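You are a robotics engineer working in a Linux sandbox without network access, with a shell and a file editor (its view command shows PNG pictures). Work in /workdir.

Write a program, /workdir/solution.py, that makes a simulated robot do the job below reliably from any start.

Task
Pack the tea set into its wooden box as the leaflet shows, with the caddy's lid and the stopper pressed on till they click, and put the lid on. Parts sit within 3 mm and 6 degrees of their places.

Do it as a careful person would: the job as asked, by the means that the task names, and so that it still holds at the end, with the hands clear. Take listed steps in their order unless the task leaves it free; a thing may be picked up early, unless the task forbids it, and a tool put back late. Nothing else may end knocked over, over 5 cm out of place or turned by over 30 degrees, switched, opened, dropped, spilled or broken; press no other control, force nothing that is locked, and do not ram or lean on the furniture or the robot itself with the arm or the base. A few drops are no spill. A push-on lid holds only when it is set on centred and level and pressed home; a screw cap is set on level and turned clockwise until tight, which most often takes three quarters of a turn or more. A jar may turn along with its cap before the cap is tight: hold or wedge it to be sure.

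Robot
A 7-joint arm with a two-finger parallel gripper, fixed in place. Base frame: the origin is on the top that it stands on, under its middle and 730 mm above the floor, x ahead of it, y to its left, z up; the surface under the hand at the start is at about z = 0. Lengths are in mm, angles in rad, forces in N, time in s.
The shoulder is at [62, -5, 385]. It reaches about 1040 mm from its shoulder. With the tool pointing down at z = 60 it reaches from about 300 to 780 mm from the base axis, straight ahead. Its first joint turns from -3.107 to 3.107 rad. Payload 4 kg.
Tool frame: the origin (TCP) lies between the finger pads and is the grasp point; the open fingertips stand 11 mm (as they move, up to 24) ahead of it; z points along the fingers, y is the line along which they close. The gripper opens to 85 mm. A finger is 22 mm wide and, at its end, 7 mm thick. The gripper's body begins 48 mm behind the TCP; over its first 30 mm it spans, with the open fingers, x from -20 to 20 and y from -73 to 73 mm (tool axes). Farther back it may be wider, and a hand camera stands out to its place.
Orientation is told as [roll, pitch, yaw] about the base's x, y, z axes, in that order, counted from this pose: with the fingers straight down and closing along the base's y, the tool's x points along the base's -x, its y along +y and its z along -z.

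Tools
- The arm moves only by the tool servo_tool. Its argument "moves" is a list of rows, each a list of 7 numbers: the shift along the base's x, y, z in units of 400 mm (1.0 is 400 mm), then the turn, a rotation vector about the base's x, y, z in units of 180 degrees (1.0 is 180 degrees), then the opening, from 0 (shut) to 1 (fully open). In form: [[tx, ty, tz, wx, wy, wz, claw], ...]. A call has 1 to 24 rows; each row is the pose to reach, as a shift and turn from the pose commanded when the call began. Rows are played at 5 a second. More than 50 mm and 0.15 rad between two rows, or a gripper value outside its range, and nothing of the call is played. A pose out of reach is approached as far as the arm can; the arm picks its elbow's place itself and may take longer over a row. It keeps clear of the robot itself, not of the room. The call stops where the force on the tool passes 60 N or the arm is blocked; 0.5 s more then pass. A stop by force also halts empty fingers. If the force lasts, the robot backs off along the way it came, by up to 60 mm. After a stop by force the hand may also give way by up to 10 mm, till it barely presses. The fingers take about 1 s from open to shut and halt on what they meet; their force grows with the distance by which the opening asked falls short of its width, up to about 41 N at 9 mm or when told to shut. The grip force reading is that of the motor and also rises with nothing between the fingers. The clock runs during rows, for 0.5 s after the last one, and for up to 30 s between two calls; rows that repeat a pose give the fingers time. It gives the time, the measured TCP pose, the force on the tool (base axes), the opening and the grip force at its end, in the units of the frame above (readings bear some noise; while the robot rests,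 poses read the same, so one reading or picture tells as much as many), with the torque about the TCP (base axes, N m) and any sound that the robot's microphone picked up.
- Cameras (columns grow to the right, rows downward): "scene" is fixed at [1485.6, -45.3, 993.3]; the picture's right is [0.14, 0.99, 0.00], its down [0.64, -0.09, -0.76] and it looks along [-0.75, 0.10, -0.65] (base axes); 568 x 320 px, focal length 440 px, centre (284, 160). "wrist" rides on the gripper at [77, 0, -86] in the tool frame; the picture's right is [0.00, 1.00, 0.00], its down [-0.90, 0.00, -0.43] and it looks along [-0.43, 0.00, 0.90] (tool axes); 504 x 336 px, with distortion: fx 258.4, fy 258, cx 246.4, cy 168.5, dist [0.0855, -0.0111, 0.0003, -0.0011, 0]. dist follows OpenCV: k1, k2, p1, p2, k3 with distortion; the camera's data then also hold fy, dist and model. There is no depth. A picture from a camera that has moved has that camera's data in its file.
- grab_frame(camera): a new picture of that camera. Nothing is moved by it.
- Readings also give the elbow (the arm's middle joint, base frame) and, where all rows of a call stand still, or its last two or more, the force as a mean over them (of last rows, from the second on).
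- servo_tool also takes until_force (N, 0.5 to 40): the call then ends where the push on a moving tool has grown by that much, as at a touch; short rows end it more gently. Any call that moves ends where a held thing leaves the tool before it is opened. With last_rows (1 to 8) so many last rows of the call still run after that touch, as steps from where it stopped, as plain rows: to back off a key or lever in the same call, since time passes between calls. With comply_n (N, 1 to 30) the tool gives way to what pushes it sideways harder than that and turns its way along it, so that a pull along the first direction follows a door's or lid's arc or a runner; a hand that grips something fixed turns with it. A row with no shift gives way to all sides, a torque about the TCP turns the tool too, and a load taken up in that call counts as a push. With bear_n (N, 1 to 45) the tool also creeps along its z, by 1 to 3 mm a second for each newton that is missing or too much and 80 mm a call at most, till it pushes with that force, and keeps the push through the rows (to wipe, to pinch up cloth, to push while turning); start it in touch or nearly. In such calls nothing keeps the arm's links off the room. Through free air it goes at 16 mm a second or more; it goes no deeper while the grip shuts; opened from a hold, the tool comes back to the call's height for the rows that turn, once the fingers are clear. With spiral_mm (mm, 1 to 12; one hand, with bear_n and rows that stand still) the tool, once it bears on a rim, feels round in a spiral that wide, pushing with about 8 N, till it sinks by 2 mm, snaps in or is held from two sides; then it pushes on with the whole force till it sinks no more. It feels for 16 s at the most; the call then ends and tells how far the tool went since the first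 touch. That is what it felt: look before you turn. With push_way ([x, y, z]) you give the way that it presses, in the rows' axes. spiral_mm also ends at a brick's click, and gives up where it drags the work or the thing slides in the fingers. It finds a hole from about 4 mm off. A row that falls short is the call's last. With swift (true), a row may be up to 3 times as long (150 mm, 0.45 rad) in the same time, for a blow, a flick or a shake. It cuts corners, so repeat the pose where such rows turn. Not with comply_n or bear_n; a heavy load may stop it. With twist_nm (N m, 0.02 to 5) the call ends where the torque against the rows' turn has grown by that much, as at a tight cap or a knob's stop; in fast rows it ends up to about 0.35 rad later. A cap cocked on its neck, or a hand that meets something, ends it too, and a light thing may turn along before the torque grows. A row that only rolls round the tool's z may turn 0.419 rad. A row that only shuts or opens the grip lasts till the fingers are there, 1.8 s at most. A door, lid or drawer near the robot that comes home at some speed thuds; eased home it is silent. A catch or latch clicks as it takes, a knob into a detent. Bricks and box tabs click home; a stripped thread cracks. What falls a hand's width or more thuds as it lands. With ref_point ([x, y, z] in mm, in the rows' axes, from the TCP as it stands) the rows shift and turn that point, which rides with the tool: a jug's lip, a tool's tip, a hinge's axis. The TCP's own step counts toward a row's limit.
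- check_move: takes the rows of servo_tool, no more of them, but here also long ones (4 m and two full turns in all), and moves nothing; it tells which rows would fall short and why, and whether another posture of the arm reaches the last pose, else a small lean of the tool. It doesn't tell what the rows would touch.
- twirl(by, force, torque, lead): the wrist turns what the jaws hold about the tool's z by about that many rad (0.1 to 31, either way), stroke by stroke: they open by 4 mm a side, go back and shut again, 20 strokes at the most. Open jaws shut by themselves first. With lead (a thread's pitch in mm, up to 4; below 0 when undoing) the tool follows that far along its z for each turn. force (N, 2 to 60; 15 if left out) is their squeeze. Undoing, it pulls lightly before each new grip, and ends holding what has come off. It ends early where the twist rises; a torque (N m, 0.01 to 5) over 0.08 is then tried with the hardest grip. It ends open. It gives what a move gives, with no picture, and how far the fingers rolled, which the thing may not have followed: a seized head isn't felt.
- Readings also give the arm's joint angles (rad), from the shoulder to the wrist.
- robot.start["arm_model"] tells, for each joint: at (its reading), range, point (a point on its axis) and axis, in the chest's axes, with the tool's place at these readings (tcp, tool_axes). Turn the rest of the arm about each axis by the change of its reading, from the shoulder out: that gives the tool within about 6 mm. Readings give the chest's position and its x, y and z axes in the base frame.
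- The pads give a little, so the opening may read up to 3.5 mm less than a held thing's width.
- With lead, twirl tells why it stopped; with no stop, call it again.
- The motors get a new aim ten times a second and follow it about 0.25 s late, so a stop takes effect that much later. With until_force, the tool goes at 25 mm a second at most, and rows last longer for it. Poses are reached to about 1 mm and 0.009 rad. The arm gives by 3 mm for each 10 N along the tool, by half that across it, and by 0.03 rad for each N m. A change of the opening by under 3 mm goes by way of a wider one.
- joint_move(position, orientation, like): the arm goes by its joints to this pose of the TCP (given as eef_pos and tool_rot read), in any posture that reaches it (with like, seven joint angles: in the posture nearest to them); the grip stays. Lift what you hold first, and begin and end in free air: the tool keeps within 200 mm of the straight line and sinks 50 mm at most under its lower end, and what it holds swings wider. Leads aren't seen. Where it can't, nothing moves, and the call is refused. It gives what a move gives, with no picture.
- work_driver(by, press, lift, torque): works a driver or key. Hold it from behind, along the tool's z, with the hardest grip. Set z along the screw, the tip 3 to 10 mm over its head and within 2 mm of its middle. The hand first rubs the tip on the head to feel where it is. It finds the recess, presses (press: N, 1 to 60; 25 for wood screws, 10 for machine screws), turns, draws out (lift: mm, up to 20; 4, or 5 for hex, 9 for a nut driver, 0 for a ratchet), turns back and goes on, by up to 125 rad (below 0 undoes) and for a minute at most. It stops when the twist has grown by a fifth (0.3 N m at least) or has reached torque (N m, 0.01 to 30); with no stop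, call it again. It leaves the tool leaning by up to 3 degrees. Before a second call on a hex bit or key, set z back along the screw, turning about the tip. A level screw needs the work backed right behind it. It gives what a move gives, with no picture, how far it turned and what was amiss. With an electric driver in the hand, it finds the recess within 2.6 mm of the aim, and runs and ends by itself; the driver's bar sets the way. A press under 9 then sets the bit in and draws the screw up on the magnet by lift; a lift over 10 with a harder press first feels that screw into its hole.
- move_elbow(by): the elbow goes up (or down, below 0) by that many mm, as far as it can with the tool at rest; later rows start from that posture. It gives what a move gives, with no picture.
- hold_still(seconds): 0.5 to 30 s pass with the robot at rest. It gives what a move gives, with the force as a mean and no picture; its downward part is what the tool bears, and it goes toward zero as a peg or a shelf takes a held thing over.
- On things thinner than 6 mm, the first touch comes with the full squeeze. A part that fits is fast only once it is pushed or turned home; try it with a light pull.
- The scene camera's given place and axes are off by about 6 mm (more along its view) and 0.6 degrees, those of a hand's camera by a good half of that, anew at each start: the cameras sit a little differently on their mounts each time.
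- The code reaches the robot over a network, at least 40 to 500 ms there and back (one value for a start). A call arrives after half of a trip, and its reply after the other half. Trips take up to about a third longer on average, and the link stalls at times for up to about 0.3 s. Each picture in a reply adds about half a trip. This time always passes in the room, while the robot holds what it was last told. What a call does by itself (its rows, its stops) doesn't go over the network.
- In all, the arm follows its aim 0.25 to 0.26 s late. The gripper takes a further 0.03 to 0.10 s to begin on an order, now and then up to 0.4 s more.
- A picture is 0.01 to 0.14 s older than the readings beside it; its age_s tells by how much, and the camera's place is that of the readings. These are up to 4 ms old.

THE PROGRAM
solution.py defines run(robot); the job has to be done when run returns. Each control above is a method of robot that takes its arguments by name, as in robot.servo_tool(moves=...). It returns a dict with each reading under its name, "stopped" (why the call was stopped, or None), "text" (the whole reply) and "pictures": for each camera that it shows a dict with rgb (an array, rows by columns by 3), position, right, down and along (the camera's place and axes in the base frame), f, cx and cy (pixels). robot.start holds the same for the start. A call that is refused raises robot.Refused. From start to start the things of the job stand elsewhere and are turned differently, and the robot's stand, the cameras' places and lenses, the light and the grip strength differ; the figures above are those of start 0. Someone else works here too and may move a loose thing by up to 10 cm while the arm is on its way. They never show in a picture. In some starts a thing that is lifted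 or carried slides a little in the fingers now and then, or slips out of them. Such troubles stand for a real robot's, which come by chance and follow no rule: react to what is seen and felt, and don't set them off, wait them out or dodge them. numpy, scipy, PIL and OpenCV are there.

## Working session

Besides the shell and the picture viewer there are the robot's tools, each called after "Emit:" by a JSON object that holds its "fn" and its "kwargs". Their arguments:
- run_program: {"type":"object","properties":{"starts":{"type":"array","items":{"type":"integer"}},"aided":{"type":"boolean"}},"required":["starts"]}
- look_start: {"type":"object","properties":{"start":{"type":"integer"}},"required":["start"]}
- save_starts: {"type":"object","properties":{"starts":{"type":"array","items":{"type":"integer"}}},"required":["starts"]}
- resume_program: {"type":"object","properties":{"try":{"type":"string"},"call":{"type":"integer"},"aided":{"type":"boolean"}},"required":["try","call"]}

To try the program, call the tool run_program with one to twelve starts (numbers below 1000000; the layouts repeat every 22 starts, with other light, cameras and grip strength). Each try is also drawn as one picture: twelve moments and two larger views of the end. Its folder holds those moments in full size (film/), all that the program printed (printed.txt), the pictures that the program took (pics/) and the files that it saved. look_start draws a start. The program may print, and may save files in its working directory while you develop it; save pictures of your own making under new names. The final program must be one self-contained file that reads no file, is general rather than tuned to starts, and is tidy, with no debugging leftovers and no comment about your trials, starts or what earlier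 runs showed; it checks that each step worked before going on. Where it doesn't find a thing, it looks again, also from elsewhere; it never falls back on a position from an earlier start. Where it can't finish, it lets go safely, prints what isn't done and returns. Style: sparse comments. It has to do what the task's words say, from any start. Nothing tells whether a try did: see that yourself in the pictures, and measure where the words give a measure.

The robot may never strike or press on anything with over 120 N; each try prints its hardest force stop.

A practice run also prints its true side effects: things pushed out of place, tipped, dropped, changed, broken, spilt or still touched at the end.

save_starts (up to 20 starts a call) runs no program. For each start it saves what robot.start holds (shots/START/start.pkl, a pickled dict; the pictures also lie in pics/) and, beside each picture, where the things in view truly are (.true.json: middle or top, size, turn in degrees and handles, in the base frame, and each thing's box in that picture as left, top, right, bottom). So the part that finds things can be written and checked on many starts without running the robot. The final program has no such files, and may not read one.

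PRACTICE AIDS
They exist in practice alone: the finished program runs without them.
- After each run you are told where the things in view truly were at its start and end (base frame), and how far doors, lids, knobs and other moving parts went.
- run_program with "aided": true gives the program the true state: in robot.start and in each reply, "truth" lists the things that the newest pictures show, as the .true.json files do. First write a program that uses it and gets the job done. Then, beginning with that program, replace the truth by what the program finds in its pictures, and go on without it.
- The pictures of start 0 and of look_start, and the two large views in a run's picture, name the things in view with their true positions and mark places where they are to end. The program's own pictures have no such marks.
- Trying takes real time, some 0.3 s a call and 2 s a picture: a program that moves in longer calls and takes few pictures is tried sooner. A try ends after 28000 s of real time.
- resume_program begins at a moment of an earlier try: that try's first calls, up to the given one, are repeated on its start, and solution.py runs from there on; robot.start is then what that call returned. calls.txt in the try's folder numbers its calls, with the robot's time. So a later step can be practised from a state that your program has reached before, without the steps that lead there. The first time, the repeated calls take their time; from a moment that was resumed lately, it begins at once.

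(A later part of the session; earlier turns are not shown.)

```bash
cd /workdir; cat src/a_base.py src/b_shapes.py
```

```text
"""Packs the travelling tea set into its box, step by step as its leaflet shows.

All things are found by fitting their known outlines to the hand camera's pictures.
Poses are 4 x 4 matrices in the base frame; a part's origin is the middle of its foot.
"""
import copy
from collections import namedtuple

import cv2
import numpy as np
from scipy.spatial.transform import Rotation

PI = np.pi
UP = np.array([0.0, 0.0, 1.0])
RED_TRAY_FLOOR, SCOOP_RESTS = 4.0, 8.0


class Trouble(Exception):
    """A step did not work out this time."""


# ---------------------------------------------------------------- geometry

def shift(x=0.0, y=0.0, z=0.0):
    pose = np.eye(4)
    pose[:3, 3] = x, y, z
    return pose


def turn(x=0.0, y=0.0, z=0.0):
    pose = np.eye(4)
    pose[:3, :3] = cv2.Rodrigues(np.array([x, y, z], float))[0]
    return pose


def inverse(pose):
    return np.linalg.inv(pose)


def apply(pose, points):
    return points @ pose[:3, :3].T + pose[:3, 3]


def rotvec(matrix):
    return Rotation.from_matrix(matrix[:3, :3]).as_rotvec()


def norm(vectors):
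    return np.linalg.norm(vectors, axis=-1)


def unit(vectors):
    return vectors / (norm(vectors)[..., None] + 1e-12)


def wrap(angle):
    return (angle + PI) % (2 * PI) - PI


def yaw_of(pose):
    return np.arctan2(-pose[0, 1], pose[1, 1])


def lean_of(pose):
    return np.arccos(np.clip(pose[2, 2], -1, 1))


def raised(pose, height):
    return shift(z=height) @ pose


def nudged(pose, step):
    """The pose shifted by step[:3] and turned about its own origin by step[3:]."""
    result = turn(*step[3:6]) @ pose
    result[:3, 3] = pose[:3, 3] + step[:3]
    return result


def step_between(start, end):
    return np.r_[end[:3, 3] - start[:3, 3], rotvec(end[:3, :3] @ start[:3, :3].T)]


def segment(a, b, spacing=12.0):
    """Points along an edge, each as position and direction."""
    a, b = np.array(a, float), np.array(b, float)
    count = max(2, int(norm(b - a) / spacing))
    along = (np.arange(count)[:, None] + 0.5) / count
    return np.c_[a + along * (b - a), np.tile(unit(b - a), (count, 1))]


def circle(radius, z, x=0.0, y=0.0, count=32):
    angle = np.arange(count) * 2 * PI / count
    cos, sin, zero = np.cos(angle), np.sin(angle), np.zeros(count)
    return np.c_[x + radius * cos, y + radius * sin, z + zero, -sin, cos, zero]


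def rectangle(a, b, z, spacing=12.0):
    corners = [(-a, -b, z), (a, -b, z), (a, b, z), (-a, b, z)]
    return np.vstack([segment(corners[i - 1], corners[i], spacing) for i in range(4)])


def faces(edges, eye):
    """Which points of an anticlockwise level outline have their outer side toward the eye."""
    return (eye[0] - edges[:, 0]) * edges[:, 4] - (eye[1] - edges[:, 1]) * edges[:, 3] > 0


def block_distance(points, low, high):
    low, high = np.array(low, float), np.array(high, float)
    beyond = np.abs(points - (low + high) / 2) - (high - low) / 2
    return norm(np.maximum(beyond, 0)) + np.minimum(beyond.max(-1), 0)


def block_points(low, high, spacing):
    axes = [np.linspace(a, b, max(2, int(np.ceil((b - a) / spacing)) + 1)) for a, b in zip(low, high)]
    points = np.stack(np.meshgrid(*axes), -1).reshape(-1, 3)
    return points[block_distance(points, low, high) > -1e-6]


# ---------------------------------------------------------------- the things

class Round:
    """A turned part. Its outline is given as (radius, height) from the foot up."""
    spins = True

    def __init__(self, name, outline, rings=(), hollow=None):
        self.name = name
        self.outline = np.array(outline, float)
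        self.rings = rings
        self.hollow = hollow
        self.radius, self.height = self.outline.max(0)
        closed = np.vstack([(0, 0), self.outline, (0, self.height)])
        self.run = unit(np.diff(closed, axis=0))
        self.normal = np.c_[self.run[:, 1], -self.run[:, 0]]
        self.circles = [circle(r, z, count=int(np.clip(1.5 * r, 20, 48))) for r, z in self.outline]
        heights = np.linspace(0, self.height, int(self.height / 8) + 2)
        self.points = np.vstack([circle(self.radius_at(z), z, count=16)[:, :3] for z in heights])

    def radius_at(self, z):
        return np.interp(z, self.outline[:, 1], self.outline[:, 0], left=0, right=0)

    def hides(self, points, eye):
        steps = np.arange(1.5, self.height + 2 * self.radius, 2.0)
        ray = points[:, None] + steps[None, :, None] * unit(eye - points)[:, None]
        return (norm(ray[..., :2]) < self.radius_at(ray[..., 2]) - 0.3).any(1)

    def edges(self, eye):
        found = []
        for i, (ring, (radius, z)) in enumerate(zip(self.circles, self.outline)):
            sight = np.c_[ring[:, :2] @ eye[:2] / radius - radius, np.full(len(ring), eye[2] - z)]
            found.append(ring[(sight @ self.normal[i] > 0) != (sight @ self.normal[i + 1] > 0)])
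        away, bearing = norm(eye[:2]) + 1e-6, np.arctan2(eye[1], eye[0])
        for i, (low, high) in enumerate(zip(self.outline, self.outline[1:]), 1):
            (out, up), (dr, dz) = self.normal[i], self.run[i]
            cos = (out * low[0] - up * (eye[2] - low[1])) / (out * away + 1e-9)
            if abs(cos) < 1:
                count = max(1, int(norm(high - low) * away / norm(eye) / 3))
                r, z = (low + (np.arange(count)[:, None] + 0.5) / count * (high - low)).T
                for angle in bearing + np.arccos(cos) * np.array([-1, 1]):
                    c, s = np.cos(angle), np.sin(angle)
                    found.append(np.c_[r * c, r * s, z, np.tile((dr * c, dr * s, dz), (count, 1))])
        found += [circle(r, z, count=int(np.clip(1.5 * r, 16, 48))) for r, z in self.rings]
        found = np.vstack(found)
        return found[~self.hides(found[:, :3], eye)]

    def distance(self, points):
        r, z = norm(points[..., :2]), points[..., 2]
        level = np.clip(z, 0, self.height)
        side, end = r - self.radius_at(level), np.abs(z - level)
        if self.hollow is not None:
            inner = np.interp(level, *np.array(self.hollow).T[::-1], left=-50)
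            side = np.maximum(side, inner - r)
        return np.where(end > 0, np.hypot(np.maximum(side, 0), end), side)


class Joinery:
    """A thing made of blocks, each given by two opposite corners."""
    spins = False
    blocks = ()

    def __init__(self):
        self.points = np.vstack([block_points(low, high, 20) for low, high in self.blocks])
        self.radius = norm(self.points[:, :2]).max()
        self.height = self.points[:, 2].max()

    def distance(self, points):
        return np.min([block_distance(points, low, high) for low, high in self.blocks], axis=0)


class Box(Joinery):
    """The name plate is on the -y side."""
    name = "box"
    RIM, LEDGE, LINING, FLOOR = 134.0, 100.0, 16.0, 8.0
    WELLS = {"bowl": (-51, 0, 22.8), "napkin tube": (21, 44, 15.9),
             "gourd": (74, 38, 20.3), "whisk tube": (74, -38, 21.9)}
    blocks = [((-120, -85, 0), (120, 85, LINING)),
              ((-120, -85, 0), (-112, 85, RIM)), ((112, -85, 0), (120, 85, RIM)),
              ((-120, -85, 0), (120, -77, RIM)), ((-120, 77, 0), (120, 85, RIM)),
              ((-112, -77, 90), (-107, 77, LEDGE)), ((107, -77, 90), (112, 77, LEDGE))]

    def hides(self, points, eye):
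        rise = (self.RIM - points[:, 2]) / (eye[2] - points[:, 2])
        crossing = points + rise[:, None] * (eye - points)
        inside = (np.abs(points[:, :2]) < (113, 78)).all(1) & (rise > 0)
        return inside & (np.abs(crossing[:, :2]) > (108, 74)).any(1)

    def edges(self, eye):
        found = [rectangle(119.8, 84.7, self.RIM), rectangle(112, 77, self.RIM)]
        for x, y, radius in self.WELLS.values():
            mouth, foot = (circle(radius, z, x, y, 20) for z in (self.LINING - 0.8, self.FLOOR + 1))
            found += [mouth[faces(mouth, eye)], foot[~faces(foot, eye)]]
        found = np.vstack(found)
        return found[~self.hides(found[:, :3], eye)]


class InnerTray(Joinery):
    """The ring for the incense case is on the -y side, the rests for the scoop on the +y side."""
    name = "inner tray"
    RING, RESTS, FLOOR, NOTCH = -39.0, 38.0, 4.0, 11.0
    blocks = [((-111, -76, 0), (111, 76, FLOOR)), ((-111, -6, 0), (111, 6, 25)),
              ((-111, -76, 0), (-107, 76, 25)), ((107, -76, 0), (111, 76, 25)),
              ((-111, -76, 0), (111, -72, 25)), ((-111, 72, 0), (111, 76, 25)),
              ((-49, 27, 0), (-41, 49, 15)), ((41, 27, 0), (49, 49, 15))]

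    def edges(self, eye):
        outer, inner = rectangle(110.6, 75.6, 25), rectangle(106.8, 71.8, 25)
        bar = np.vstack([segment((-100, -5.6, 24.7), (100, -5.6, 24.7)),
                         segment((100, 5.6, 24.7), (-100, 5.6, 24.7))])
        rings = [circle(radius, 6.0, y=self.RING, count=24) for radius in (20.9, 24.1)]
        return np.vstack([outer, inner, bar] + rings)


class BoxLid(Joinery):
    name = "box lid"
    PLUG, TOP = 6.0, 13.0
    blocks = [((-120, -85, PLUG), (120, 85, TOP)), ((-111, -76, 0), (111, 76, PLUG)),
              ((-12, -12, TOP), (12, 12, 33))]
    knob = Round("knob", [(13.8, 0), (13.8, 16), (11, 20)])

    def edges(self, eye):
        top, under = rectangle(119.3, 84.3, self.TOP), rectangle(119.3, 84.3, self.PLUG + 1.2)
        knob = self.knob.edges(eye - self.TOP * UP) + (0, 0, self.TOP, 0, 0, 0)
        return np.vstack([top[~faces(top, eye)], under[faces(under, eye)], knob])


class Scoop(Joinery):
    """The upturned tip is at +x."""
    name = "scoop"
    blocks = [((-81, -4, 0), (62, 4, 3)), ((62, -5, 0), (82, 5, 9))]

    def edges(self, eye):
        found = [segment((-81, -4, 2), (-81, 4, 2), 2), segment((82, -5, 7.5), (82, 5, 7.5), 2)]
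        found += [segment((x, -3.5, 3), (x, 3.5, 3), 2) for x in (-10.5, -7.5)]
        for side in (-1, 1):
            z = 0.5 if side * eye[1] > 4 else 2.7
            found += [segment((-80, 4 * side, z), (60, 4 * side, z), 6),
                      segment((63, 5 * side, z), (81, 5 * side, z + 5.5), 5)]
        return np.vstack(found)


class Leaflet(Joinery):
    """A card on an easel; it faces -y."""
    name = "leaflet"
    blocks = [((-212, -97 + 25 * i, 0), (212, 97, 44.5 * (i + 1))) for i in range(6)]

    def edges(self, eye):
        corners = [(-210, -97, 6), (210, -97, 6), (210, 57, 263), (-210, 57, 263)]
        return np.vstack([segment(corners[i - 1], corners[i], 20) for i in range(4)])


class RedTray(Joinery):
    """Only its rim counts as a block."""

    def __init__(self, name, a, b):
        self.name, self.half = name, (a, b)
        self.blocks = [((-a, -b, 0), (6 - a, b, 14)), ((a - 6, -b, 0), (a, b, 14)),
                       ((-a, -b, 0), (a, 6 - b, 14)), ((-a, b - 6, 0), (a, b, 14))]
        super().__init__()

    def edges(self, eye):
        a, b = self.half
        top, foot = rectangle(a - 0.3, b - 0.3, 12.3, 15), rectangle(a - 6.5, b - 6.5, RED_TRAY_FLOOR, 30)
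        return np.vstack([top, foot[~faces(foot, eye)]])


class Stand(Joinery):
    """The robot's own plate, column and pole."""
    name = "stand"
    blocks = [((-115, -125, 62), (112, 232, 102)), ((-110, -110, 0), (110, 110, 62)),
              ((5, -55, 0), (115, 55, 440)), ((-105, 145, 0), (-35, 215, 900))]


BOX, TRAY, LID, SCOOP, LEAFLET, STAND = Box(), InnerTray(), BoxLid(), Scoop(), Leaflet(), Stand()
UTENSIL_TRAY, LID_TRAY = RedTray("utensil tray", 140, 170), RedTray("lid tray", 140, 190)
BOWL = Round("bowl", [(22, 0), (22, 8), (33, 11), (42.4, 20.4), (48.3, 32.2), (50.4, 46), (50.9, 62.5)],
             rings=[(47.3, 62.6), (50.9, 62.6)], hollow=[(20, 11), (32, 15), (40, 23), (45, 34), (47, 46), (47.3, 62)])
CADDY = Round("caddy", [(19, 0), (24.2, 4.8), (25.8, 14), (25.9, 30), (23.1, 30.1), (23, 41.8)], rings=[(21, 41.9)])
CADDY_LID = Round("caddy lid", [(25.9, 0), (25.7, 12.7), (24.4, 17.1), (18, 19.3), (6, 20.3)])
NAPKIN = Round("napkin tube", [(14.8, 0), (15, 45.5), (12, 45.6), (12, 50), (5, 52)],
               rings=[(15.2, 20.1), (15.2, 31.8)])
GOURD = Round("gourd", [(19.2, 0), (19.5, 8), (21.8, 14), (22.5, 20), (20.9, 27), (16.5, 34), (11.1, 38.8),
                        (15.3, 43.8), (16, 49), (14.6, 54), (10.5, 59), (10.5, 63.2)],
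              rings=[(6.3, 63.3), (10.5, 63.3)])
STOPPER = Round("stopper", [(5.4, 0), (5.5, 6.9), (9.3, 7), (9.4, 21.6), (6.6, 24.7)], rings=[(9.5, 21.5), (9.6, 12.2), (9.6, 14.2)])
TUBE = Round("whisk tube", [(20.7, 0), (20.9, 57.8)], rings=[(17.9, 57.9)], hollow=[(18, 3), (18, 58)])
WHISK = Round("whisk", [(12, 0), (16, 4.6), (16.6, 12), (15.2, 24), (11.1, 38), (9.3, 47), (9, 85.2)],
              rings=[(9, 85.3)])
INCENSE = Round("incense case", [(18.7, 0), (19.9, 2), (20, 12.7), (17.4, 15.8), (8, 17)], rings=[(20.1, 12.5)])
```

```bash
cd /workdir; cat src/c_view.py src/d_find.py
```

```text
# ---------------------------------------------------------------- the hand

MOUNT = shift(76.8, 0, -86.5) @ turn(y=np.radians(-25.5)) @ turn(z=PI / 2)
FULL_OPENING = 85.0


def tip_ahead(width):
    """How far the fingertips stand ahead of the TCP; they swing on 57.5 mm links."""
    return np.sqrt(57.5 ** 2 - (width / 2 - 5.7) ** 2) - 33.0


def finger_parts(width):
    """One finger as convex pieces, each a cloud of points in the tool frame."""
    pad, tip = width / 2, tip_ahead(width)
    swing = np.arcsin(37 / 57.5) - np.arcsin((pad - 5.7) / 57.5) - 0.119
    knuckle = (30.6 + 31.7 * np.cos(swing), -83.5 + 31.7 * np.sin(swing))
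    inner, outer = (pad + 7.5, tip - 44.5), (pad + 25.5, tip - 51)

    def link(a, b, half_width, radius):
        rod = np.array([(0, *a), (0, *b)])
        rod = rod[0] + np.linspace(0, 1, 5)[:, None] * (rod[1] - rod[0])
        ring = circle(radius, 0, count=6)[:, [2, 0, 1]]
        return np.vstack([(rod[:, None] + ring + (x, 0, 0)).reshape(-1, 3) for x in (-half_width, half_width)])

    return [block_points((-11, pad, tip - 37.5), (11, pad + 7, tip), 7.5),
            link((pad + 7.5, tip - 21), inner, 7.5, 6), link((pad + 8, tip - 33), outer, 7.5, 6),
            link(outer, knuckle, 13.5, 6), link(inner, (13.2, -77.5), 19.5, 6)]


def hand_points(width):
    finger = np.vstack(finger_parts(width))
    body = [block_points((-20, -43, -95), (20, 43, -62), 20), block_points((55, -15, -115), (93, 15, -81), 20),
            block_points((-55, -18, -128), (-20, 18, -83), 18), block_points((30, -48, -175), (78, 48, -135), 25)]
    body += [circle(42, z, count=12)[:, :3] for z in (-110, -140, -170, -200)]
    body += [circle(55, z, count=10)[:, :3] for z in (-240, -280, -320, -360)]
    return np.vstack([finger, finger * (1, -1, 1)] + body)


# ---------------------------------------------------------------- pictures

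class View:
    """A picture with its camera. `error` is how the camera sits off its given place."""

    def __init__(self, picture, width=None, error=np.eye(4)):
        self.image = cv2.GaussianBlur(picture["rgb"].astype(np.float32), (0, 0), 0.6)
        self.roots = np.sqrt(self.image + 10)
        red, green, blue = cv2.split(np.log(self.image + 12))
        self.hues = cv2.merge([red - green, blue - green, (red + green + blue) / 3])
        self.size = np.array(self.image.shape[1::-1])
        self.focal = np.array([picture["f"], picture.get("fy", picture["f"])])
        self.centre = np.array([picture["cx"], picture["cy"]])
        self.dist = np.array(picture.get("dist", np.zeros(5)), float)
        self.given = shift(*picture["position"])
        axes = np.column_stack([picture["right"], picture["down"], picture["along"]])
        self.given[:3, :3] = Rotation.from_matrix(axes).as_matrix()
        self.tool = self.given @ inverse(MOUNT)
        self.width = width
        self.correct(error)

    def correct(self, error):
        self.pose = self.given @ error
        self.eye = self.pose[:3, 3]
        self.clear = np.zeros(self.image.shape[:2], np.uint8)
        self.clear[4:-4, 4:-4] = 1
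        if self.width is not None:
            for piece in finger_parts(self.width):
                for side in (-1, 1):
                    self.cover(apply(self.tool, piece * (1, side, 1)))

    def cover(self, points):
        """Marks what a convex thing hides."""
        local = (points - self.eye) @ self.pose[:3, :3]
        local[:, 2] = np.maximum(local[:, 2], 10)
        hull = cv2.convexHull(np.round(self.pixels(local)).astype(np.int32))
        cv2.fillConvexPoly(self.clear, hull, 0)
        cv2.polylines(self.clear, [hull], True, 0, 7)

    def without(self, clouds):
        """The same picture with these things masked."""
        view = copy.copy(self)
        view.clear = self.clear.copy()
        for points in clouds:
            view.cover(points)
        return view

    def pixels(self, local):
        depth = np.maximum(local[..., 2], 1e-3)
        x, y = np.clip(local[..., 0] / depth, -1.8, 1.8), np.clip(local[..., 1] / depth, -1.8, 1.8)
        k1, k2, p1, p2, k3 = self.dist
        r2 = x * x + y * y
        gain = 1 + r2 * (k1 + r2 * (k2 + r2 * k3))
        return self.centre + self.focal * np.stack([x * gain + 2 * p1 * x * y + p2 * (r2 + 2 * x * x),
                                                    y * gain + 2 * p2 * x * y + p1 * (r2 + 2 * y * y)], -1)

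    def project(self, points):
        return self.pixels((points - self.eye) @ self.pose[:3, :3])

    @staticmethod
    def sample(pixels, image):
        return cv2.remap(image, pixels.astype(np.float32), None, cv2.INTER_LINEAR)

    def shows(self, pixels):
        column, row = np.moveaxis(np.clip(np.round(pixels), 0, self.size - 1).astype(int), -1, 0)
        return self.clear[row, column] > 0

    def share(self, shape, pose):
        """How much of the shape is in view."""
        return self.shows(self.project(apply(pose, shape.points))).mean()

    def outline(self, shape, pose):
        """The shape's edge points in view, with their pixels and the edges' normals there."""
        edges = shape.edges(apply(inverse(pose), self.eye))
        points = apply(pose, edges[:, :3])
        pixels = self.project(points)
        along = unit(self.project(points + 0.2 * edges[:, 3:] @ pose[:3, :3].T) - pixels)
        seen = self.shows(pixels)
        return points[seen], pixels[seen], along[seen, ::-1] * (1, -1)

    def nearest_edges(self, pixels, normals, reach):
        """For each pixel, how far along its normal the picture's edge lies, and how strong it is."""
        steps = np.arange(-reach - 1, reach + 1.01, 0.5)
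        line = pixels[:, None] + steps[None, :, None] * normals[:, None]
        sideways = (normals[:, ::-1] * (1, -1))[:, None]
        colour = sum(self.sample(line + k * sideways, self.roots) for k in (-1, 0, 1)) / 3
        slope, steps = norm(colour[:, 2:] - colour[:, :-2]), steps[1:-1]
        peak = (slope[:, 1:-1] >= slope[:, :-2]) & (slope[:, 1:-1] > slope[:, 2:])
        rows = np.arange(len(pixels))
        best = np.argmax(peak * slope[:, 1:-1] * np.exp(-0.7 * (steps[1:-1] / reach) ** 2), 1) + 1
        before, top, after = slope[rows, best - 1], slope[rows, best], slope[rows, best + 1]
        between = 0.25 * (before - after) / np.minimum(before - 2 * top + after, -1e-6)
        return steps[best] + np.clip(between, -0.5, 0.5), top * peak[rows, best - 1]


def edge_evidence(view, shape, pose, reach):
    """Offsets of the picture's edges from the shape's, their weights, and how motion changes them."""
    points, pixels, normals = view.outline(shape, pose)
    if not len(points):
        return points, np.zeros(0), np.zeros(0), np.zeros((0, 3))
    offsets, strength = view.nearest_edges(pixels, normals, reach)
    gradient = np.stack([((view.project(points + 0.1 * axis) - pixels) * normals).sum(1) * 10
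                         for axis in np.eye(3)], 1)
    return points, offsets, np.clip((strength - 0.1) / 0.5, 0, 1), gradient


def robust_solve(jacobian, offsets, weights, scale, slack, moved):
    """Least squares that discounts outliers and keeps moved + step within about slack."""
    step = np.zeros(len(slack))
    for _ in range(5):
        w = weights / (1 + ((offsets - jacobian @ step) / scale) ** 2) / 1.5
        step = np.linalg.solve((jacobian.T * w) @ jacobian + np.diag(slack ** -2.0),
                               (jacobian.T * w) @ offsets - moved / slack ** 2)
    return step


def fit(views, shape, pose, slack, axes=None, reaches=(5, 3.5, 2.5, 1.5, 1.5)):
    """Refines a pose. Slack is its uncertainty along and about the given axes (else level ones at its foot).

    Also gives the share of the outline that the pictures bear out.
    """
    axes = shift(*pose[:3, 3]) if axes is None else axes
    slack, moved, start = np.array(slack, float), np.zeros(6), inverse(axes) @ pose
    for reach in reaches:
        evidence = [edge_evidence(view, shape, pose, reach) for view in views]
        points, offsets, weights, gradient = (np.concatenate(column) for column in zip(*evidence))
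        if len(points) < 8:
            return pose, 0.0
        gradient, lever = gradient @ axes[:3, :3], apply(inverse(axes), points) - moved[:3]
        jacobian = np.c_[gradient, np.cross(lever, gradient)]
        step = robust_solve(jacobian, offsets, weights, 0.3 * reach, slack, moved)
        moved = moved + step
        pose = axes @ nudged(np.eye(4), moved) @ start
    return pose, float(np.mean(np.sqrt(weights) * (np.abs(offsets - jacobian @ step) < 1)))


def edge_scores(view, shape, poses):
    """For many poses of like aspect: how much of the outline lies on edges, and how much is in view."""
    edges = shape.edges(apply(inverse(poses[0]), view.eye))
    edges = edges[::len(edges) // 120 + 1]
    turned = poses[:, :3, :3].transpose(0, 2, 1)
    points = edges[:, :3] @ turned + poses[:, None, :3, 3]
    pixels = view.project(points)
    along = 1.5 * unit(view.project(points + 0.2 * edges[:, 3:] @ turned) - pixels)
    across, lengthwise = (norm(view.sample(pixels + way, view.roots) - view.sample(pixels - way, view.roots))
                          for way in (along[..., ::-1] * (1, -1), along))
    seen = view.shows(pixels)
    return (np.tanh(np.maximum(across - lengthwise, 0)) * seen).sum(1), seen.sum(1)


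def seek(views, shape, pose, spans, slack, axes=None, spacing=1.5):
    """Like fit, but first tries all over a range of poses; spans are its half widths."""
    axes = shift(*pose[:3, 3]) if axes is None else axes
    lever = norm(apply(inverse(axes) @ pose, shape.points)).mean()
    sizes = spacing / np.array([1, 1, 1, lever, lever, lever])
    counts = np.round(np.array(spans) / sizes)
    cells = np.stack(np.meshgrid(*[np.arange(-n, n + 1) for n in counts]), -1).reshape(-1, 6)
    cells = cells[np.argsort(norm(cells))]
    motions = np.tile(np.eye(4), (len(cells), 1, 1))
    motions[:, :3, :3] = Rotation.from_rotvec(cells[:, 3:] * sizes[3:]).as_matrix()
    motions[:, :3, 3] = cells[:, :3] * sizes[:3]
    poses = axes @ motions @ inverse(axes) @ pose
    met, seen = np.sum([edge_scores(view, shape, poses) for view in views], 0)
    scores = met / (seen + 0.2 * seen.max() + 1)
    found = [fit(views, shape, pose, slack, axes)]
    for _ in range(4):
        best = np.argmax(scores)
        other, support = fit(views, shape, poses[best], slack, axes @ motions[best])
        found.append((other, support - 0.05))
        scores[norm(cells - cells[best]) < 2.5] = -1
    return max(found, key=lambda result: result[1])


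def calibrate(views, box):
    """Finds the box's pose together with the error of the camera's mount."""
    slack = np.array([20, 20, 0.2, 1e-4, 1e-4, 0.2, 4, 4, 4, 0.01, 0.01, 0.01])
    error, moved = inverse(views[0].given) @ views[0].pose, np.zeros(12)
    for reach in (9, 7, 5, 3.5, 2.5, 1.5, 1.5, 1.5):
        rows = []
        for view in views:
            points, offsets, weights, gradient = edge_evidence(view, BOX, box, reach)
            axes = view.pose[:3, :3]
            rows.append(np.c_[offsets, weights, gradient, np.cross(points - box[:3, 3], gradient),
                              -gradient @ axes, -np.cross(points - view.eye, gradient) @ axes])
        rows = np.vstack(rows)
        step = robust_solve(rows[:, 2:], rows[:, 0], rows[:, 1], 0.3 * reach, slack, moved)
        box, error, moved = nudged(box, step), error @ nudged(np.eye(4), step[6:]), moved + step
        for view in views:
            view.correct(error)
    return box, error, float(np.mean((rows[:, 1] > 0) & (np.abs(rows[:, 0]) < 1)))


# ---------------------------------------------------------------- finding things

# Log ratios red/green and blue/green, and log brightness, all against the table's; then their spreads.
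COLOURS = {
    "table": ((0, 0, 0), (0.07, 0.07, 0.5)), "salmon": ((0.52, -0.18, 0), (0.12, 0.1, 0.4)),
    "tea": ((-0.08, -0.6, 0), (0.14, 0.25, 0.5)), "black": ((0.22, 0.04, -1.2), (0.13, 0.1, 0.5)),
    "white": ((0.16, 0.1, 0.45), (0.08, 0.08, 0.3)), "green": ((-0.22, -0.12, -0.35), (0.11, 0.1, 0.45)),
    "straw": ((0.28, -0.3, 0.2), (0.11, 0.14, 0.35)), "brown": ((0.6, -0.15, -1.3), (0.2, 0.15, 0.55)),
    "yellow": ((0.25, -0.8, 0.2), (0.13, 0.35, 0.4)), "purple": ((0.34, 0.42, -0.3), (0.12, 0.14, 0.6)),
    "pale": ((0.27, -0.1, 0.25), (0.08, 0.1, 0.35)), "wood": ((0.38, -0.2, 0.15), (0.12, 0.14, 0.35)),
    "red": ((0.9, 0.03, -0.5), (0.4, 0.13, 0.6)), "tines": ((0.3, -0.24, -0.45), (0.13, 0.12, 0.4)),
}


def table_hue(views):
    """The table is the greenest of the large surfaces."""
    seen = np.vstack([view.hues[view.clear > 0][::13] for view in views])
    seen = seen[(seen[:, 1] > -0.35) & (seen[:, 1] < 0.15) & (seen[:, 2] > 4.2)]
    return np.median(seen[np.abs(seen[:, 0] - np.percentile(seen[:, 0], 12)) < 0.05], axis=0)


def area(a, b=None, border=None, x=0.0, y=0.0):
    """Points on a disc or rectangle; with a border (from, to), on a band that far outside it."""
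    reach = max(a, b or 0) + (border[1] if border else 0)
    points = np.stack(np.meshgrid(*[np.linspace(-reach, reach, int(reach) * 2 + 1)] * 2), -1).reshape(-1, 2)
    outside = norm(points) - a if b is None else (np.abs(points) - (a, b)).max(1)
    low, high = border or (-np.inf, 0)
    points = points[(outside >= low) & (outside <= high)]
    return points[::len(points) // 6000 * 2 + 1] + (x, y)


def spot(colour, z, a, b=None, border=(6, 14), weight=1.0, **place):
    """A patch of colour that stands out from what is around it."""
    return [(colour, z, area(a, b, **place), weight), (colour, z, area(a, b, border, **place), -weight)]


def red_tray_marks(a, b):
    return spot("red", 10, a, b, weight=0.5) + [("red", 10, area(a, b, (-12, 0)), 0.5),
                                                ("table", 10, area(a, b, (-14, -2)), -0.5)]


# Each mark is a colour, a height over the foot, the points that it covers and a weight. The plainest things come first.
MARKS = {
    BOX: spot("purple", 16, 112, 77, (10, 40)) + [("wood", 134, area(112, 77, (0, 8)), 0.6),
                                                  ("wood", 134, area(112, 77, (14, 26)), -0.6)],
    LEAFLET: [("white", z, area(205, 8, y=0.59 * z - 99), 0.4) for z in (15, 130, 250)]
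    + [("table", 5, area(211, 97, (4, 24)), 0.6), ("table", 5, area(211, 97, (-24, -4)), -0.6)],
    LID: spot("wood", 13, 118, 83) + [("wood", 27, area(12), -0.3)],
    TRAY: spot("pale", 17, 109, 74),
    UTENSIL_TRAY: red_tray_marks(*UTENSIL_TRAY.half),
    LID_TRAY: red_tray_marks(*LID_TRAY.half),
    BOWL: spot("salmon", 43, 42, border=(14, 26)),
    CADDY: spot("tea", 41, 17),
    INCENSE: spot("yellow", 13, 17),
    GOURD: spot("green", 22, 18, border=(12, 20)),
    TUBE: spot("brown", 36, 17, border=(12, 20)),
    CADDY_LID: spot("black", 14, 23, border=(8, 15)),
    NAPKIN: spot("white", 47, 11, border=(12, 20)),
    SCOOP: spot("straw", 3, 78, 3, (4, 10)),
    WHISK: spot("straw", 83, 7, weight=0.5) + spot("tines", 18, 13, border=(10, 18), weight=0.7),
    STOPPER: spot("straw", 15, 7, border=(9, 17)),
}


class Chart:
    """Pictures laid onto level planes, where a colour stays in place only at its true height."""

    def __init__(self, views, table, centre, reach, cell):
        self.views, self.table, self.cell, self.level = views, table, cell, centre[2]
        self.size = int(reach / cell / 4 + 1) * 8
        self.corner = np.array(centre[:2]) - (self.size - 1) / 2 * cell
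        knots = (np.arange(self.size // 8) * 8 + 3.5) * cell
        self.knots = np.stack(np.meshgrid(knots, knots), -1) + self.corner

    def layer(self, colour, z):
        """How much each cell looks like the colour, over the pictures that show it."""
        mean, spread = np.array(COLOURS[colour], np.float32)
        mean, points = mean + self.table, np.dstack([self.knots, np.full(self.knots.shape[:2], self.level + z)])
        total = np.zeros((self.size, self.size, 2), np.float32)
        for view in self.views:
            likeness = np.exp(-0.5 * ((view.hues - mean) ** 2 @ spread ** -2))
            pixels = cv2.resize(view.project(points), (self.size, self.size))
            total += view.sample(pixels, np.dstack([likeness * view.clear, view.clear]).astype(np.float32))
        return total[..., 0] / (total[..., 1] + 0.4)

    def matches(self, shape, count):
        """The best (score, x, y, yaw) for the shape's marks."""
        marks = MARKS[shape]
        layers = {key: self.layer(*key) for key in {mark[:2] for mark in marks}}
        half = int(max(norm(mark[2]).max() for mark in marks) / self.cell) + 2
        bins = (np.arange(2 * half + 2) - half - 0.5) * self.cell
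        yaws = [0.0] if shape.spins else np.radians(np.arange(0, 360 if shape is LEAFLET else 180, 4))
        scores, best_yaw = np.full((self.size, self.size), -9.0), np.zeros((self.size, self.size))
        for yaw in yaws:
            kernels = dict.fromkeys(layers, 0.0)
            for colour, z, points, weight in marks:
                x, y = turn(z=yaw)[:2, :2] @ points.T
                kernels[colour, z] = kernels[colour, z] + np.histogram2d(y, x, (bins, bins))[0] * weight / len(x)
            score = sum(cv2.filter2D(layers[key], -1, kernels[key], borderType=cv2.BORDER_CONSTANT) for key in layers)
            best_yaw[score > scores] = yaw
            scores = np.maximum(scores, score)
        around = (int(2 * (shape.radius + 50) / self.cell),) * 2
        on_table = cv2.blur(sum(self.layer(colour, 0) for colour in ("table", "red", "purple")), around)
        scores *= np.clip(0.3 + 5 * on_table, 0, 1)
        found = []
        for _ in range(count):
            row, column = np.unravel_index(np.argmax(scores), scores.shape)
            found.append((scores[row, column], *(self.corner + self.cell * np.array([column, row])), best_yaw[row, column]))
            cv2.circle(scores, (int(column), int(row)), int(max(25, 0.6 * shape.radius) / self.cell), -9, -1)
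        return found


def find(shape, views, table, centre, reach, rest):
    """The likeliest (merit, pose) of the shape around the centre, the best first; rest gives its foot's height."""
    chart = Chart(views, table, centre, reach, 6 if shape.radius > 90 else 3)
    span = 18 if shape is LEAFLET else 6
    found = []
    for score, x, y, yaw in chart.matches(shape, 4):
        if score < 0.08 or np.hypot(x, y) > 1050:
            continue
        for flip in (0, PI) if shape in (BOX, TRAY, SCOOP, LEAFLET) else (0,):
            pose = shift(x, y, rest(shape, np.array([x, y, 0]))) @ turn(z=yaw + flip)
            nearest = sorted(views, key=lambda view: norm(view.eye - pose[:3, 3]) / (view.share(shape, pose) + 0.01))
            pose, support = seek(nearest[:4], shape, pose, (span, span, 0, 0, 0, 0 if shape.spins else 0.04),
                                 (5, 5, 0.5, 1e-3, 1e-3, 0.05), spacing=span / 3)
            found.append((score + support, pose))
    return sorted(found, key=lambda result: -result[0])


def stances(part, spot):
    """The ways in which a round part can rest at a spot: upright, upside down, or on its side."""
    lying = turn(y=PI / 2) @ shift(z=-0.6 * part.height)
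    return ([spot], [spot @ shift(z=part.height) @ turn(y=PI)],
            [spot @ shift(z=part.radius) @ turn(z=yaw) @ lying for yaw in np.arange(18) * PI / 9])
```

```bash
cd /workdir; cat src/e_arm.py src/f_plan.py
```

```text
# ---------------------------------------------------------------- the arm

SHOULDER = np.array([61.0, 0.0, 385.0])
UPPER_ARM, FOREARM, WRIST_TO_TCP = 420.8, 314.3, 309.5
NEAREST, FARTHEST = 247.0, 731.0
WRIST_LIMITS = np.array([3.05, 2.04, 3.05])
FINGERS_DOWN = np.diag([-1.0, 1.0, -1.0])


def hand(heading, tilt):
    """The hand points down, tilted toward the heading; its camera is on that side."""
    return turn(z=heading) @ turn(y=-tilt) @ turn(x=PI)


def aimed_at(target, distance, heading, tilt):
    """The hand's pose with the target in the middle of its picture."""
    pose = hand(heading, tilt)
    pose[:3, 3] = target - apply(pose @ MOUNT, distance * UP)
    return pose


def heading_of(pose):
    return wrap(yaw_of(pose) + PI)


def wrist_of(pose):
    return pose[:3, 3] - WRIST_TO_TCP * pose[:3, 2]


def bearing_of(point):
    return np.arctan2(point[1] - SHOULDER[1], point[0] - SHOULDER[0])


def reach_margin(pose):
    arm = wrist_of(pose) - SHOULDER
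    return min(norm(arm * (1, 1, arm[2] > 0)) - NEAREST, FARTHEST - norm(arm))


def within_reach(pose, margin=6.0):
    """The pose, drawn in or pushed out at its height as far as the arm needs."""
    arm = wrist_of(pose) - SHOULDER
    low, high = (np.sqrt(max(d ** 2 - arm[2] ** 2, 200.0 ** 2)) for d in (NEAREST + margin, FARTHEST - margin))
    out = norm(arm[:2])
    return shift(*(arm[:2] / out * (np.clip(out, low, high) - out))) @ pose


def postures(pose):
    """The two sets of joint angles that reach the pose with the elbow on top, the roomier first."""
    arm = wrist_of(pose) - SHOULDER
    span = np.clip(norm(arm), NEAREST, FARTHEST)
    elbow = np.arccos((span ** 2 - UPPER_ARM ** 2 - FOREARM ** 2) / (2 * UPPER_ARM * FOREARM))
    shoulder = np.arctan2(norm(arm[:2]), arm[2]) - np.arcsin(FOREARM * np.sin(elbow) / span)
    base = np.arctan2(arm[1], arm[0])
    rest = (turn(z=base) @ turn(y=shoulder + elbow)).T[:3, :3] @ pose[:3, :3] @ turn(z=PI)[:3, :3]
    roll, bend = np.arctan2(-rest[1, 2], rest[0, 2]), np.arccos(np.clip(rest[2, 2], -1, 1))
    spin = np.arctan2(-rest[2, 1], -rest[2, 0])
    both = [np.array([base, shoulder, 0, elbow, wrap(roll + k * PI), bend * (1 - 2 * k), wrap(spin + k * PI)])
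            for k in (0, 1)]
    return sorted(both, key=lambda joints: -wrist_room(joints))


def wrist_room(joints):
    return np.min(WRIST_LIMITS - np.abs(joints[4:]))


def straight(start, end, spacing=20.0):
    step = step_between(start, end)
    count = int(max(1, np.ceil(norm(step[:3]) / spacing), np.ceil(norm(step[3:]) / 0.1)))
    return [nudged(start, step * (i + 1) / count) for i in range(count)]


def swing(start, end, spin):
    """A path on which the wrist circles the base while the heading changes by spin."""
    a, b = wrist_of(start), wrist_of(end)
    out = norm((a - SHOULDER)[:2]), norm((b - SHOULDER)[:2])
    bend = rotvec((turn(z=-spin) @ end)[:3, :3] @ start[:3, :3].T)
    length = abs(bearing_of(b) - bearing_of(a)) * max(out) + abs(out[1] - out[0]) + abs(b[2] - a[2])
    count = int(max(length / 25, (abs(spin) + norm(bend)) / 0.1)) + 1
    path = []
    for share in np.arange(1, count + 1) / count:
        pose = turn(z=spin * share) @ turn(*bend * share) @ start
        bearing = bearing_of(a) + share * (bearing_of(b) - bearing_of(a))
        radial = (out[0] + share * (out[1] - out[0])) * np.array([np.cos(bearing), np.sin(bearing)])
        pose[:2, 3] = SHOULDER[:2] + radial + WRIST_TO_TCP * pose[:2, 2]
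        pose[2, 3] = start[2, 3] + share * (end[2, 3] - start[2, 3])
        path.append(pose)
    return path


def paced(start, path, stride, slowest):
    """The path cut into rows of about stride mm, with a gentle start and end."""
    poses = [start] + list(path)
    steps = [step_between(a, b) for a, b in zip(poses, poses[1:])]
    marks = np.r_[0, np.cumsum([max(norm(s[:3]), 330 * norm(s[3:]), 1e-6) for s in steps])]
    rows, at = [], 0.0
    while at < marks[-1]:
        at = min(marks[-1], at + min(stride, slowest + at, slowest + 0.4 * (marks[-1] - at)))
        i = min(np.searchsorted(marks, at), len(steps)) - 1
        rows.append(nudged(poses[i], steps[i] * (at - marks[i]) / (marks[i + 1] - marks[i])))
    return rows


class Arm:
    def __init__(self, robot):
        self.robot = robot
        self.reading = robot.start
        self.bias = np.zeros(6)
        self.camera_error = np.eye(4)
        self.opening = FULL_OPENING
        self.clicked = False
        self.aim = self.pose

    @property
    def pose(self):
        pose = shift(*self.reading["eef_pos"])
        pose[:3, :3] = Rotation.from_euler("xyz", self.reading["tool_rot"]).as_matrix() @ FINGERS_DOWN
        return nudged(pose, self.bias)

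    @property
    def width(self):
        return float(np.clip(self.reading["gripper_width"], 0, FULL_OPENING))

    @property
    def force(self):
        return np.array(self.reading.get("mean force", self.reading["contact_force"]), float)

    def rows(self, poses):
        rows, last = [], np.zeros(3)
        for pose in poses:
            step = step_between(self.aim, pose)
            spin = min((step[3:], step[3:] - 2 * PI * unit(step[3:])), key=lambda s: norm(s - last))
            rows.append([*map(float, step[:3] / 400), *map(float, spin / PI), self.opening / FULL_OPENING])
            last = spin
        return rows

    def play(self, poses, **options):
        """Plays the rows; tells whether a touch that was asked for ended them."""
        for first in range(0, len(poses), 21):
            part = poses[first:first + 21]
            try:
                self.reading = self.robot.servo_tool(moves=self.rows(part), **options)
            except self.robot.Refused as refusal:
                raise Trouble(f"a move was refused ({refusal})")
            heard = " ".join(line for line in self.reading["text"].splitlines() if line.startswith("heard"))
            self.clicked |= "click" in heard or "snap" in heard
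            stopped, off = self.reading["stopped"], step_between(part[-1], self.pose)
            self.aim = part[-1]
            if stopped or norm(off[:3]) > 16 or norm(off[3:]) > 0.06:
                self.aim = self.pose
                if "as was asked" in str(stopped):
                    return True
                raise Trouble(f"a move was cut short ({stopped or 'out of reach'})")
        return False

    def follow(self, path, stride=42.0, slowest=8.0):
        self.play(paced(self.aim, path, stride, slowest))

    def feel(self, goal, stride=5.0, force=3.0):
        """Goes straight toward the goal; tells whether something stopped it twice at one place."""
        last = None
        for _ in range(10):
            if not self.play(straight(self.aim, goal, stride), until_force=force):
                return False
            if last is not None and norm(self.pose[:3, 3] - goal[:3, 3]) > last - 0.7:
                break
            last = norm(self.pose[:3, 3] - goal[:3, 3])
        return True

    def settle(self, goal, tolerance=0.5, angle=0.01, tries=5):
        """Corrects the aim until the measured pose is at the goal."""
        for _ in range(tries):
            off = step_between(self.pose, goal)
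            if norm(off[:2]) < tolerance and abs(off[2]) < 1.2 and norm(off[3:]) < angle:
                break
            self.follow([nudged(self.aim, 0.8 * off)])
        self.aim = self.pose

    def set_opening(self, opening):
        self.opening = float(np.clip(opening, 0, FULL_OPENING))
        self.play([self.aim] * 3)

    def can_follow(self, path):
        picks = np.unique(np.linspace(0, len(path) - 1, 24).round().astype(int))
        try:
            return "fall short" not in self.robot.check_move(moves=self.rows([path[i] for i in picks]))["text"]
        except self.robot.Refused:
            return False

    def move_by_joints(self, goal):
        angles = Rotation.from_matrix(goal[:3, :3] @ FINGERS_DOWN).as_euler("xyz")
        for joints in postures(goal):
            try:
                self.reading = self.robot.joint_move(position=goal[:3, 3].tolist(), orientation=angles.tolist(),
                                                     like=joints.tolist())
            except self.robot.Refused:
                continue
            self.aim = self.pose
            return not self.reading["stopped"]
        return False

    def look(self):
        """A picture from the hand; its camera's place also sharpens the pose readings."""
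        view = View(self.robot.grab_frame(camera="wrist")["pictures"]["wrist"], self.width, self.camera_error)
        before = self.pose
        self.bias = self.bias + step_between(before, view.tool)
        self.aim = nudged(self.aim, step_between(before, self.pose))
        return view


# ---------------------------------------------------------------- grips and routes

class Hold:
    """Where the pads take a part: on a band of heights, no lower than floor, off its axis by offset."""

    def __init__(self, width, band, floor, tilts, liked, offset=0.0):
        self.width, self.band, self.floor, self.offset = width, band, floor, offset
        self.tilts, self.liked = np.radians(tilts), np.radians(liked)


HOLDS = {
    BOWL: Hold(4.0, (46, 62), 42, range(0, 36, 5), 10, offset=48.5),
    CADDY: Hold(52.0, (20, 31), 21, range(0, 36, 5), 15),
    CADDY_LID: Hold(52.0, (0, 12), 1.5, range(0, 36, 5), 10),
    NAPKIN: Hold(30.0, (20, 45), 26, range(15, 41, 5), 25),
    GOURD: Hold(32.0, (44, 52), 37, range(20, 46, 5), 30),
    STOPPER: Hold(19.0, (8, 20), 8.5, range(15, 46, 5), 25),
    TUBE: Hold(42.0, (20, 58), 36, range(20, 46, 5), 30),
    WHISK: Hold(18.0, (60, 85), 63, range(15, 41, 5), 25),
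    INCENSE: Hold(40.0, (0, 12.5), 4.5, range(0, 36, 5), 10),
    TRAY: Hold(11.8, (3, 25), 7, range(0, 21, 5), 5),
    SCOOP: Hold(8.0, (0, 3), -4, range(0, 21, 5), 5),
    LID: Hold(27.6, (13, 29), 14.5, range(0, 21, 5), 0),
}
TURNING_TILTS = np.radians([-125, -120, -115, -90, -70, -35, -30, -25, 55, 60, 65, 90, 110, 145, 150, 155])
# The hand's pose at the part and at its goal, the part's pose there, and the room beside each pad.
Grip = namedtuple("Grip", "merit start end goal gap")


def stance_of(pose):
    """0 for upright, 1 for lying, 2 for upside down."""
    return int(round(lean_of(pose) / (PI / 2)))


def grip_for(part, tilt, stances, spare):
    """The hand's pose on the part, as deep as it can be in each of the part's stances, less what is to spare."""
    hold = HOLDS[part]
    middle = np.mean(hold.band)
    side, depth = (grid.ravel() for grid in np.meshgrid(np.arange(-8, 8.1, 0.5), np.arange(1, 30, 0.5)))
    allowed = np.ones(len(side), bool)
    for stance in stances:
        room = (middle - hold.floor, part.radius - 1.5, part.height - middle - 1.5)[stance] - spare
        slant = min(wrap(tilt + stance * PI / 2), wrap(tilt - stance * PI / 2), key=abs)
        allowed &= depth * np.cos(slant) + side * np.sin(slant) + 11 * abs(np.sin(slant)) <= room
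        allowed &= np.radians(-36) < slant < np.radians(66)
    along = np.linspace(*hold.band, 12)[:, None] - middle
    inside = np.minimum(11 - np.abs(side + along * np.sin(tilt)), depth + along * np.cos(tilt))
    worth = np.where(allowed, np.clip(inside, 0, 3).mean(0) + 0.002 * depth - 0.01 * np.abs(side), 0)
    best = np.argmax(worth)
    if worth[best] < 0.7:
        return None
    return shift(z=middle) @ hand(0, tilt) @ shift(-side[best], 0, depth[best] - tip_ahead(hold.width))


def spun(part, pose):
    """The poses that look alike, as far as the hand can make use of them."""
    if not part.spins or stance_of(pose) != 1:
        spins = np.radians(range(0, 360, 10)) if part.spins else [0.0]
        return [pose @ turn(z=spin) for spin in spins]
    level = shift(*pose[:3, 3]) @ turn(z=np.arctan2(pose[1, 2], pose[0, 2])) @ turn(y=lean_of(pose))
    return [level @ turn(z=spin + roll) for spin in (0, PI) for roll in (0, -0.3, 0.3)]


class Scene:
    """Where the things stand, and how much room they leave."""

    def __init__(self):
        self.poses = {STAND: np.eye(4)}
        self.packed = {}

    def put(self, shape, pose):
        """Notes a pose; what is packed goes along with the box."""
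        self.poses[shape] = pose
        if shape in self.packed:
            self.packed[shape] = inverse(self.poses[BOX]) @ pose
        if shape is BOX:
            self.poses.update({part: pose @ place for part, place in self.packed.items()})

    def over(self, shape, point):
        if shape not in self.poses:
            return False
        return bool((np.abs(apply(inverse(self.poses[shape]), point)[:2]) < shape.points.max(0)[:2]).all())

    def floor(self, point):
        return RED_TRAY_FLOOR * (self.over(UTENSIL_TRAY, point) or self.over(LID_TRAY, point))

    def rest(self, shape, point):
        """The height at which the thing would stand there."""
        if shape not in HOLDS:
            return 0.0
        if self.over(BOX, point):
            there = shape in self.poses and norm(self.poses[shape][:2, 3] - point[:2]) < 15
            return self.poses[shape][2, 3] if there else Box.LINING
        return self.floor(point) + SCOOP_RESTS * (shape is SCOOP and self.over(UTENSIL_TRAY, point))

    def clearance(self, points, without=(), enough=30.0):
        """The distance from the points to the nearest thing, the table and the trays' floors aside."""
        least = enough
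        for shape, pose in self.poses.items():
            if shape not in without:
                local = apply(inverse(pose), points)
                local = local[block_distance(local, shape.points.min(0), shape.points.max(0)) < least]
                if len(local):
                    least = min(least, shape.distance(local).min())
        return least

    def hidden(self, points, eye, without):
        rays = points[:, None] + np.arange(6, 300, 8)[:, None] * unit(eye - points)[:, None]
        return np.any([(shape.distance(apply(inverse(pose), rays)) < 1).any(1)
                       for shape, pose in self.poses.items() if shape not in without], axis=0)

    def merit(self, pose, points, without, enough):
        """How well the hand can come straight down to this pose: its room in mm, less a little for awkwardness."""
        reach = reach_margin(pose)
        placed = apply(pose, points)
        heights = placed[:, 2] - self.floor(pose[:3, 3])
        if reach < 2 or pose[2, 2] > -0.3 or heights.min() < 0.5 or heights[points[:, 2] < -70].min() < 17:
            return -50.0
        room = enough
        for height in (0, 12, 30, 55, 90):
            room = min(room, self.clearance(placed + height * UP, without, enough))
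            if room < -3:
                break
        joints = postures(pose)[0]
        awkward = max(0, 30 - reach) / 15 + 4 * max(0, 0.5 - wrist_room(joints)) + 0.2 * abs(joints[6] + joints[4])
        return room - awkward - 3 * abs(pose[2, 1])

    def grips(self, part, goals, gap, spare, shunned):
        """For each tilt and side of the hand, the best way to take the part to one of the goals."""
        hold, source = HOLDS[part], self.poses[part]
        stances = {stance_of(source), stance_of(goals[0])}
        taking, leaving = hand_points(hold.width + 2 * gap), hand_points(hold.width + 5)
        if part.spins:
            sides = [shift(y=y) for y in {-hold.offset, hold.offset}]
        else:
            sides = [turn(z=spin) for spin in np.arange(0, 2 * PI, PI / 2 if part is LID else PI)]
        for tilt in TURNING_TILTS if any(stances) else hold.tilts:
            grip = grip_for(part, tilt, stances, spare)
            for side in sides if grip is not None else ():
                starts = [pose @ side @ grip for pose in spun(part, source)]
                here = [self.merit(start, taking, (part,), 12.0) - 2
                        - 8 * sum(norm(step_between(start, other)[3:]) < 0.4 for other in shunned) for start in starts]
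                if max(here) > -9:
                    ends = [(pose @ side @ grip, goal) for goal in goals for pose in spun(part, goal)]
                    there = [self.merit(end, leaving, (part,), 8.0) for end, _ in ends]
                    merit = min(max(here), max(there)) + 0.1 * (max(here) + max(there))
                    merit -= 0 if any(stances) else 6 * abs(tilt - hold.liked)
                    yield Grip(merit, starts[np.argmax(here)], *ends[np.argmax(there)], gap)

    def choose_grip(self, part, goals, shunned=()):
        """The best grip; in tight places the fingers open less and stay higher."""
        best = Grip(-50.0, None, None, None, None)
        for handicap, (gap, spare) in enumerate(((7, 0), (4, 0), (4, 2.5), (3, 4.5))):
            for grip in self.grips(part, goals, gap, spare, shunned):
                if grip.merit - 0.7 * handicap > best.merit:
                    best = grip._replace(merit=grip.merit - 0.7 * handicap)
            if best.merit > 0:
                break
        return best

    def open_spots(self, part):
        """The places on the utensil tray with the most room around them, within easy reach."""
        spots = apply(self.poses[UTENSIL_TRAY], block_points((-90, -120, RED_TRAY_FLOOR), (90, 80, RED_TRAY_FLOOR), 30))
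        room = [self.clearance(spot + np.outer((15, 50, 100), UP), (part, UTENSIL_TRAY), 120)
                - abs(norm(spot[:2] - SHOULDER[:2]) - 520) / 4 for spot in spots]
        return [shift(*spots[i]) for i in np.argsort(room)[-3:]]

    def vantages(self, target, distance, count, points, without, lowest, spread):
        """Poses of the hand that show the target from unlike sides, none behind another thing."""
        choices = []
        for heading in np.radians(np.arange(-120, 121, 30)) + bearing_of(target):
            for tilt in (-0.2, 0.0, 0.2, 0.45, 0.8, 1.05):
                pose = aimed_at(target, distance, heading, tilt)
                sight = (pose @ MOUNT)[:3, 2]
                if (pose[2, 3] > lowest and reach_margin(pose) > 10 and wrist_room(postures(pose)[0]) > 0.2
                        and self.clearance(apply(pose, points)) > 20):
                    room = self.clearance(target - np.arange(30, distance, 6)[:, None] * sight, without, 16)
                    choices.append((pose, sight, room / 10 - 3 * sight[2] - 0.1 * abs(heading - bearing_of(target))))
        if len(choices) < 2 * count and distance < 600:
            return self.vantages(target, distance + 30, count, points, without, lowest, spread)
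        chosen = []

        def worth(choice):
            apart = [min(spread, norm(choice[1] - other[1])) for other in chosen] or [0]
            return choice[2] + 3 * min(apart) + max(apart)

        while choices and len(chosen) < count:
            chosen.append(max(choices, key=worth))
        return [pose for pose, _, _ in chosen]

    def room_along(self, path, points):
        return min(self.clearance(apply(pose, points)) for pose in path)

    def way_up(self, pose, height, points):
        """A path up to the height: straight if it can, else out from under what overhangs."""
        ways = []
        wanted = min(12.0, self.clearance(apply(pose, points))) - 1
        asides = [(0, 0)] + [(far * np.cos(a), far * np.sin(a)) for far in (40, 80) for a in np.arange(8) * PI / 4]
        for aside in asides:
            for first in (22.0, 0.0):
                low = raised(pose, min(first, height - pose[2, 3]))
                out = shift(*aside) @ low
                path = straight(pose, low) + straight(low, out) + straight(out, raised(out, height - out[2, 3]))
                path = [within_reach(p, min(6.0, reach_margin(pose))) for p in path]
                ways.append((self.room_along(path, points), path))
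                if ways[-1][0] >= (wanted if any(aside) else min(wanted, 2.0)):
                    return path
        return max(ways, key=lambda way: way[0] - 0.5 * len(way[1]))[1]

    def routes(self, start, end, joints, points):
        """Paths over everything from start to end, the likelier sense of turning first."""
        twist = joints[0] + joints[4] + joints[6] + joints[2] * np.cos(joints[1])
        begin = twist + wrap(heading_of(start) - twist)
        bearing = bearing_of(wrist_of(end))
        spin = bearing + wrap(heading_of(end) - bearing) - begin
        hanging = max(pose[2, 3] - apply(pose, points)[:, 2].min() for pose in (start, end))
        lowest = max(min(start[2, 3], end[2, 3]), Box.RIM + 12 + hanging)
        for spin in (spin, spin - 2 * PI * np.sign(spin)):
            for height in np.arange(lowest, 520, 30) if abs(spin) < 5.5 else ():
                tops = [within_reach(raised(p, max(0, height - p[2, 3])), min(6.0, reach_margin(p)))
                        for p in (start, end)]
                if self.room_along(swing(*tops, spin), points) < 18:
                    continue
                up, down = (self.way_up(p, top[2, 3], points) for p, top in zip((start, end), tops))
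                across = swing(up[-1], down[-1], spin)
                if self.room_along(across, points) >= 18:
                    yield up + across + down[-2::-1] + [end]
                    break
```

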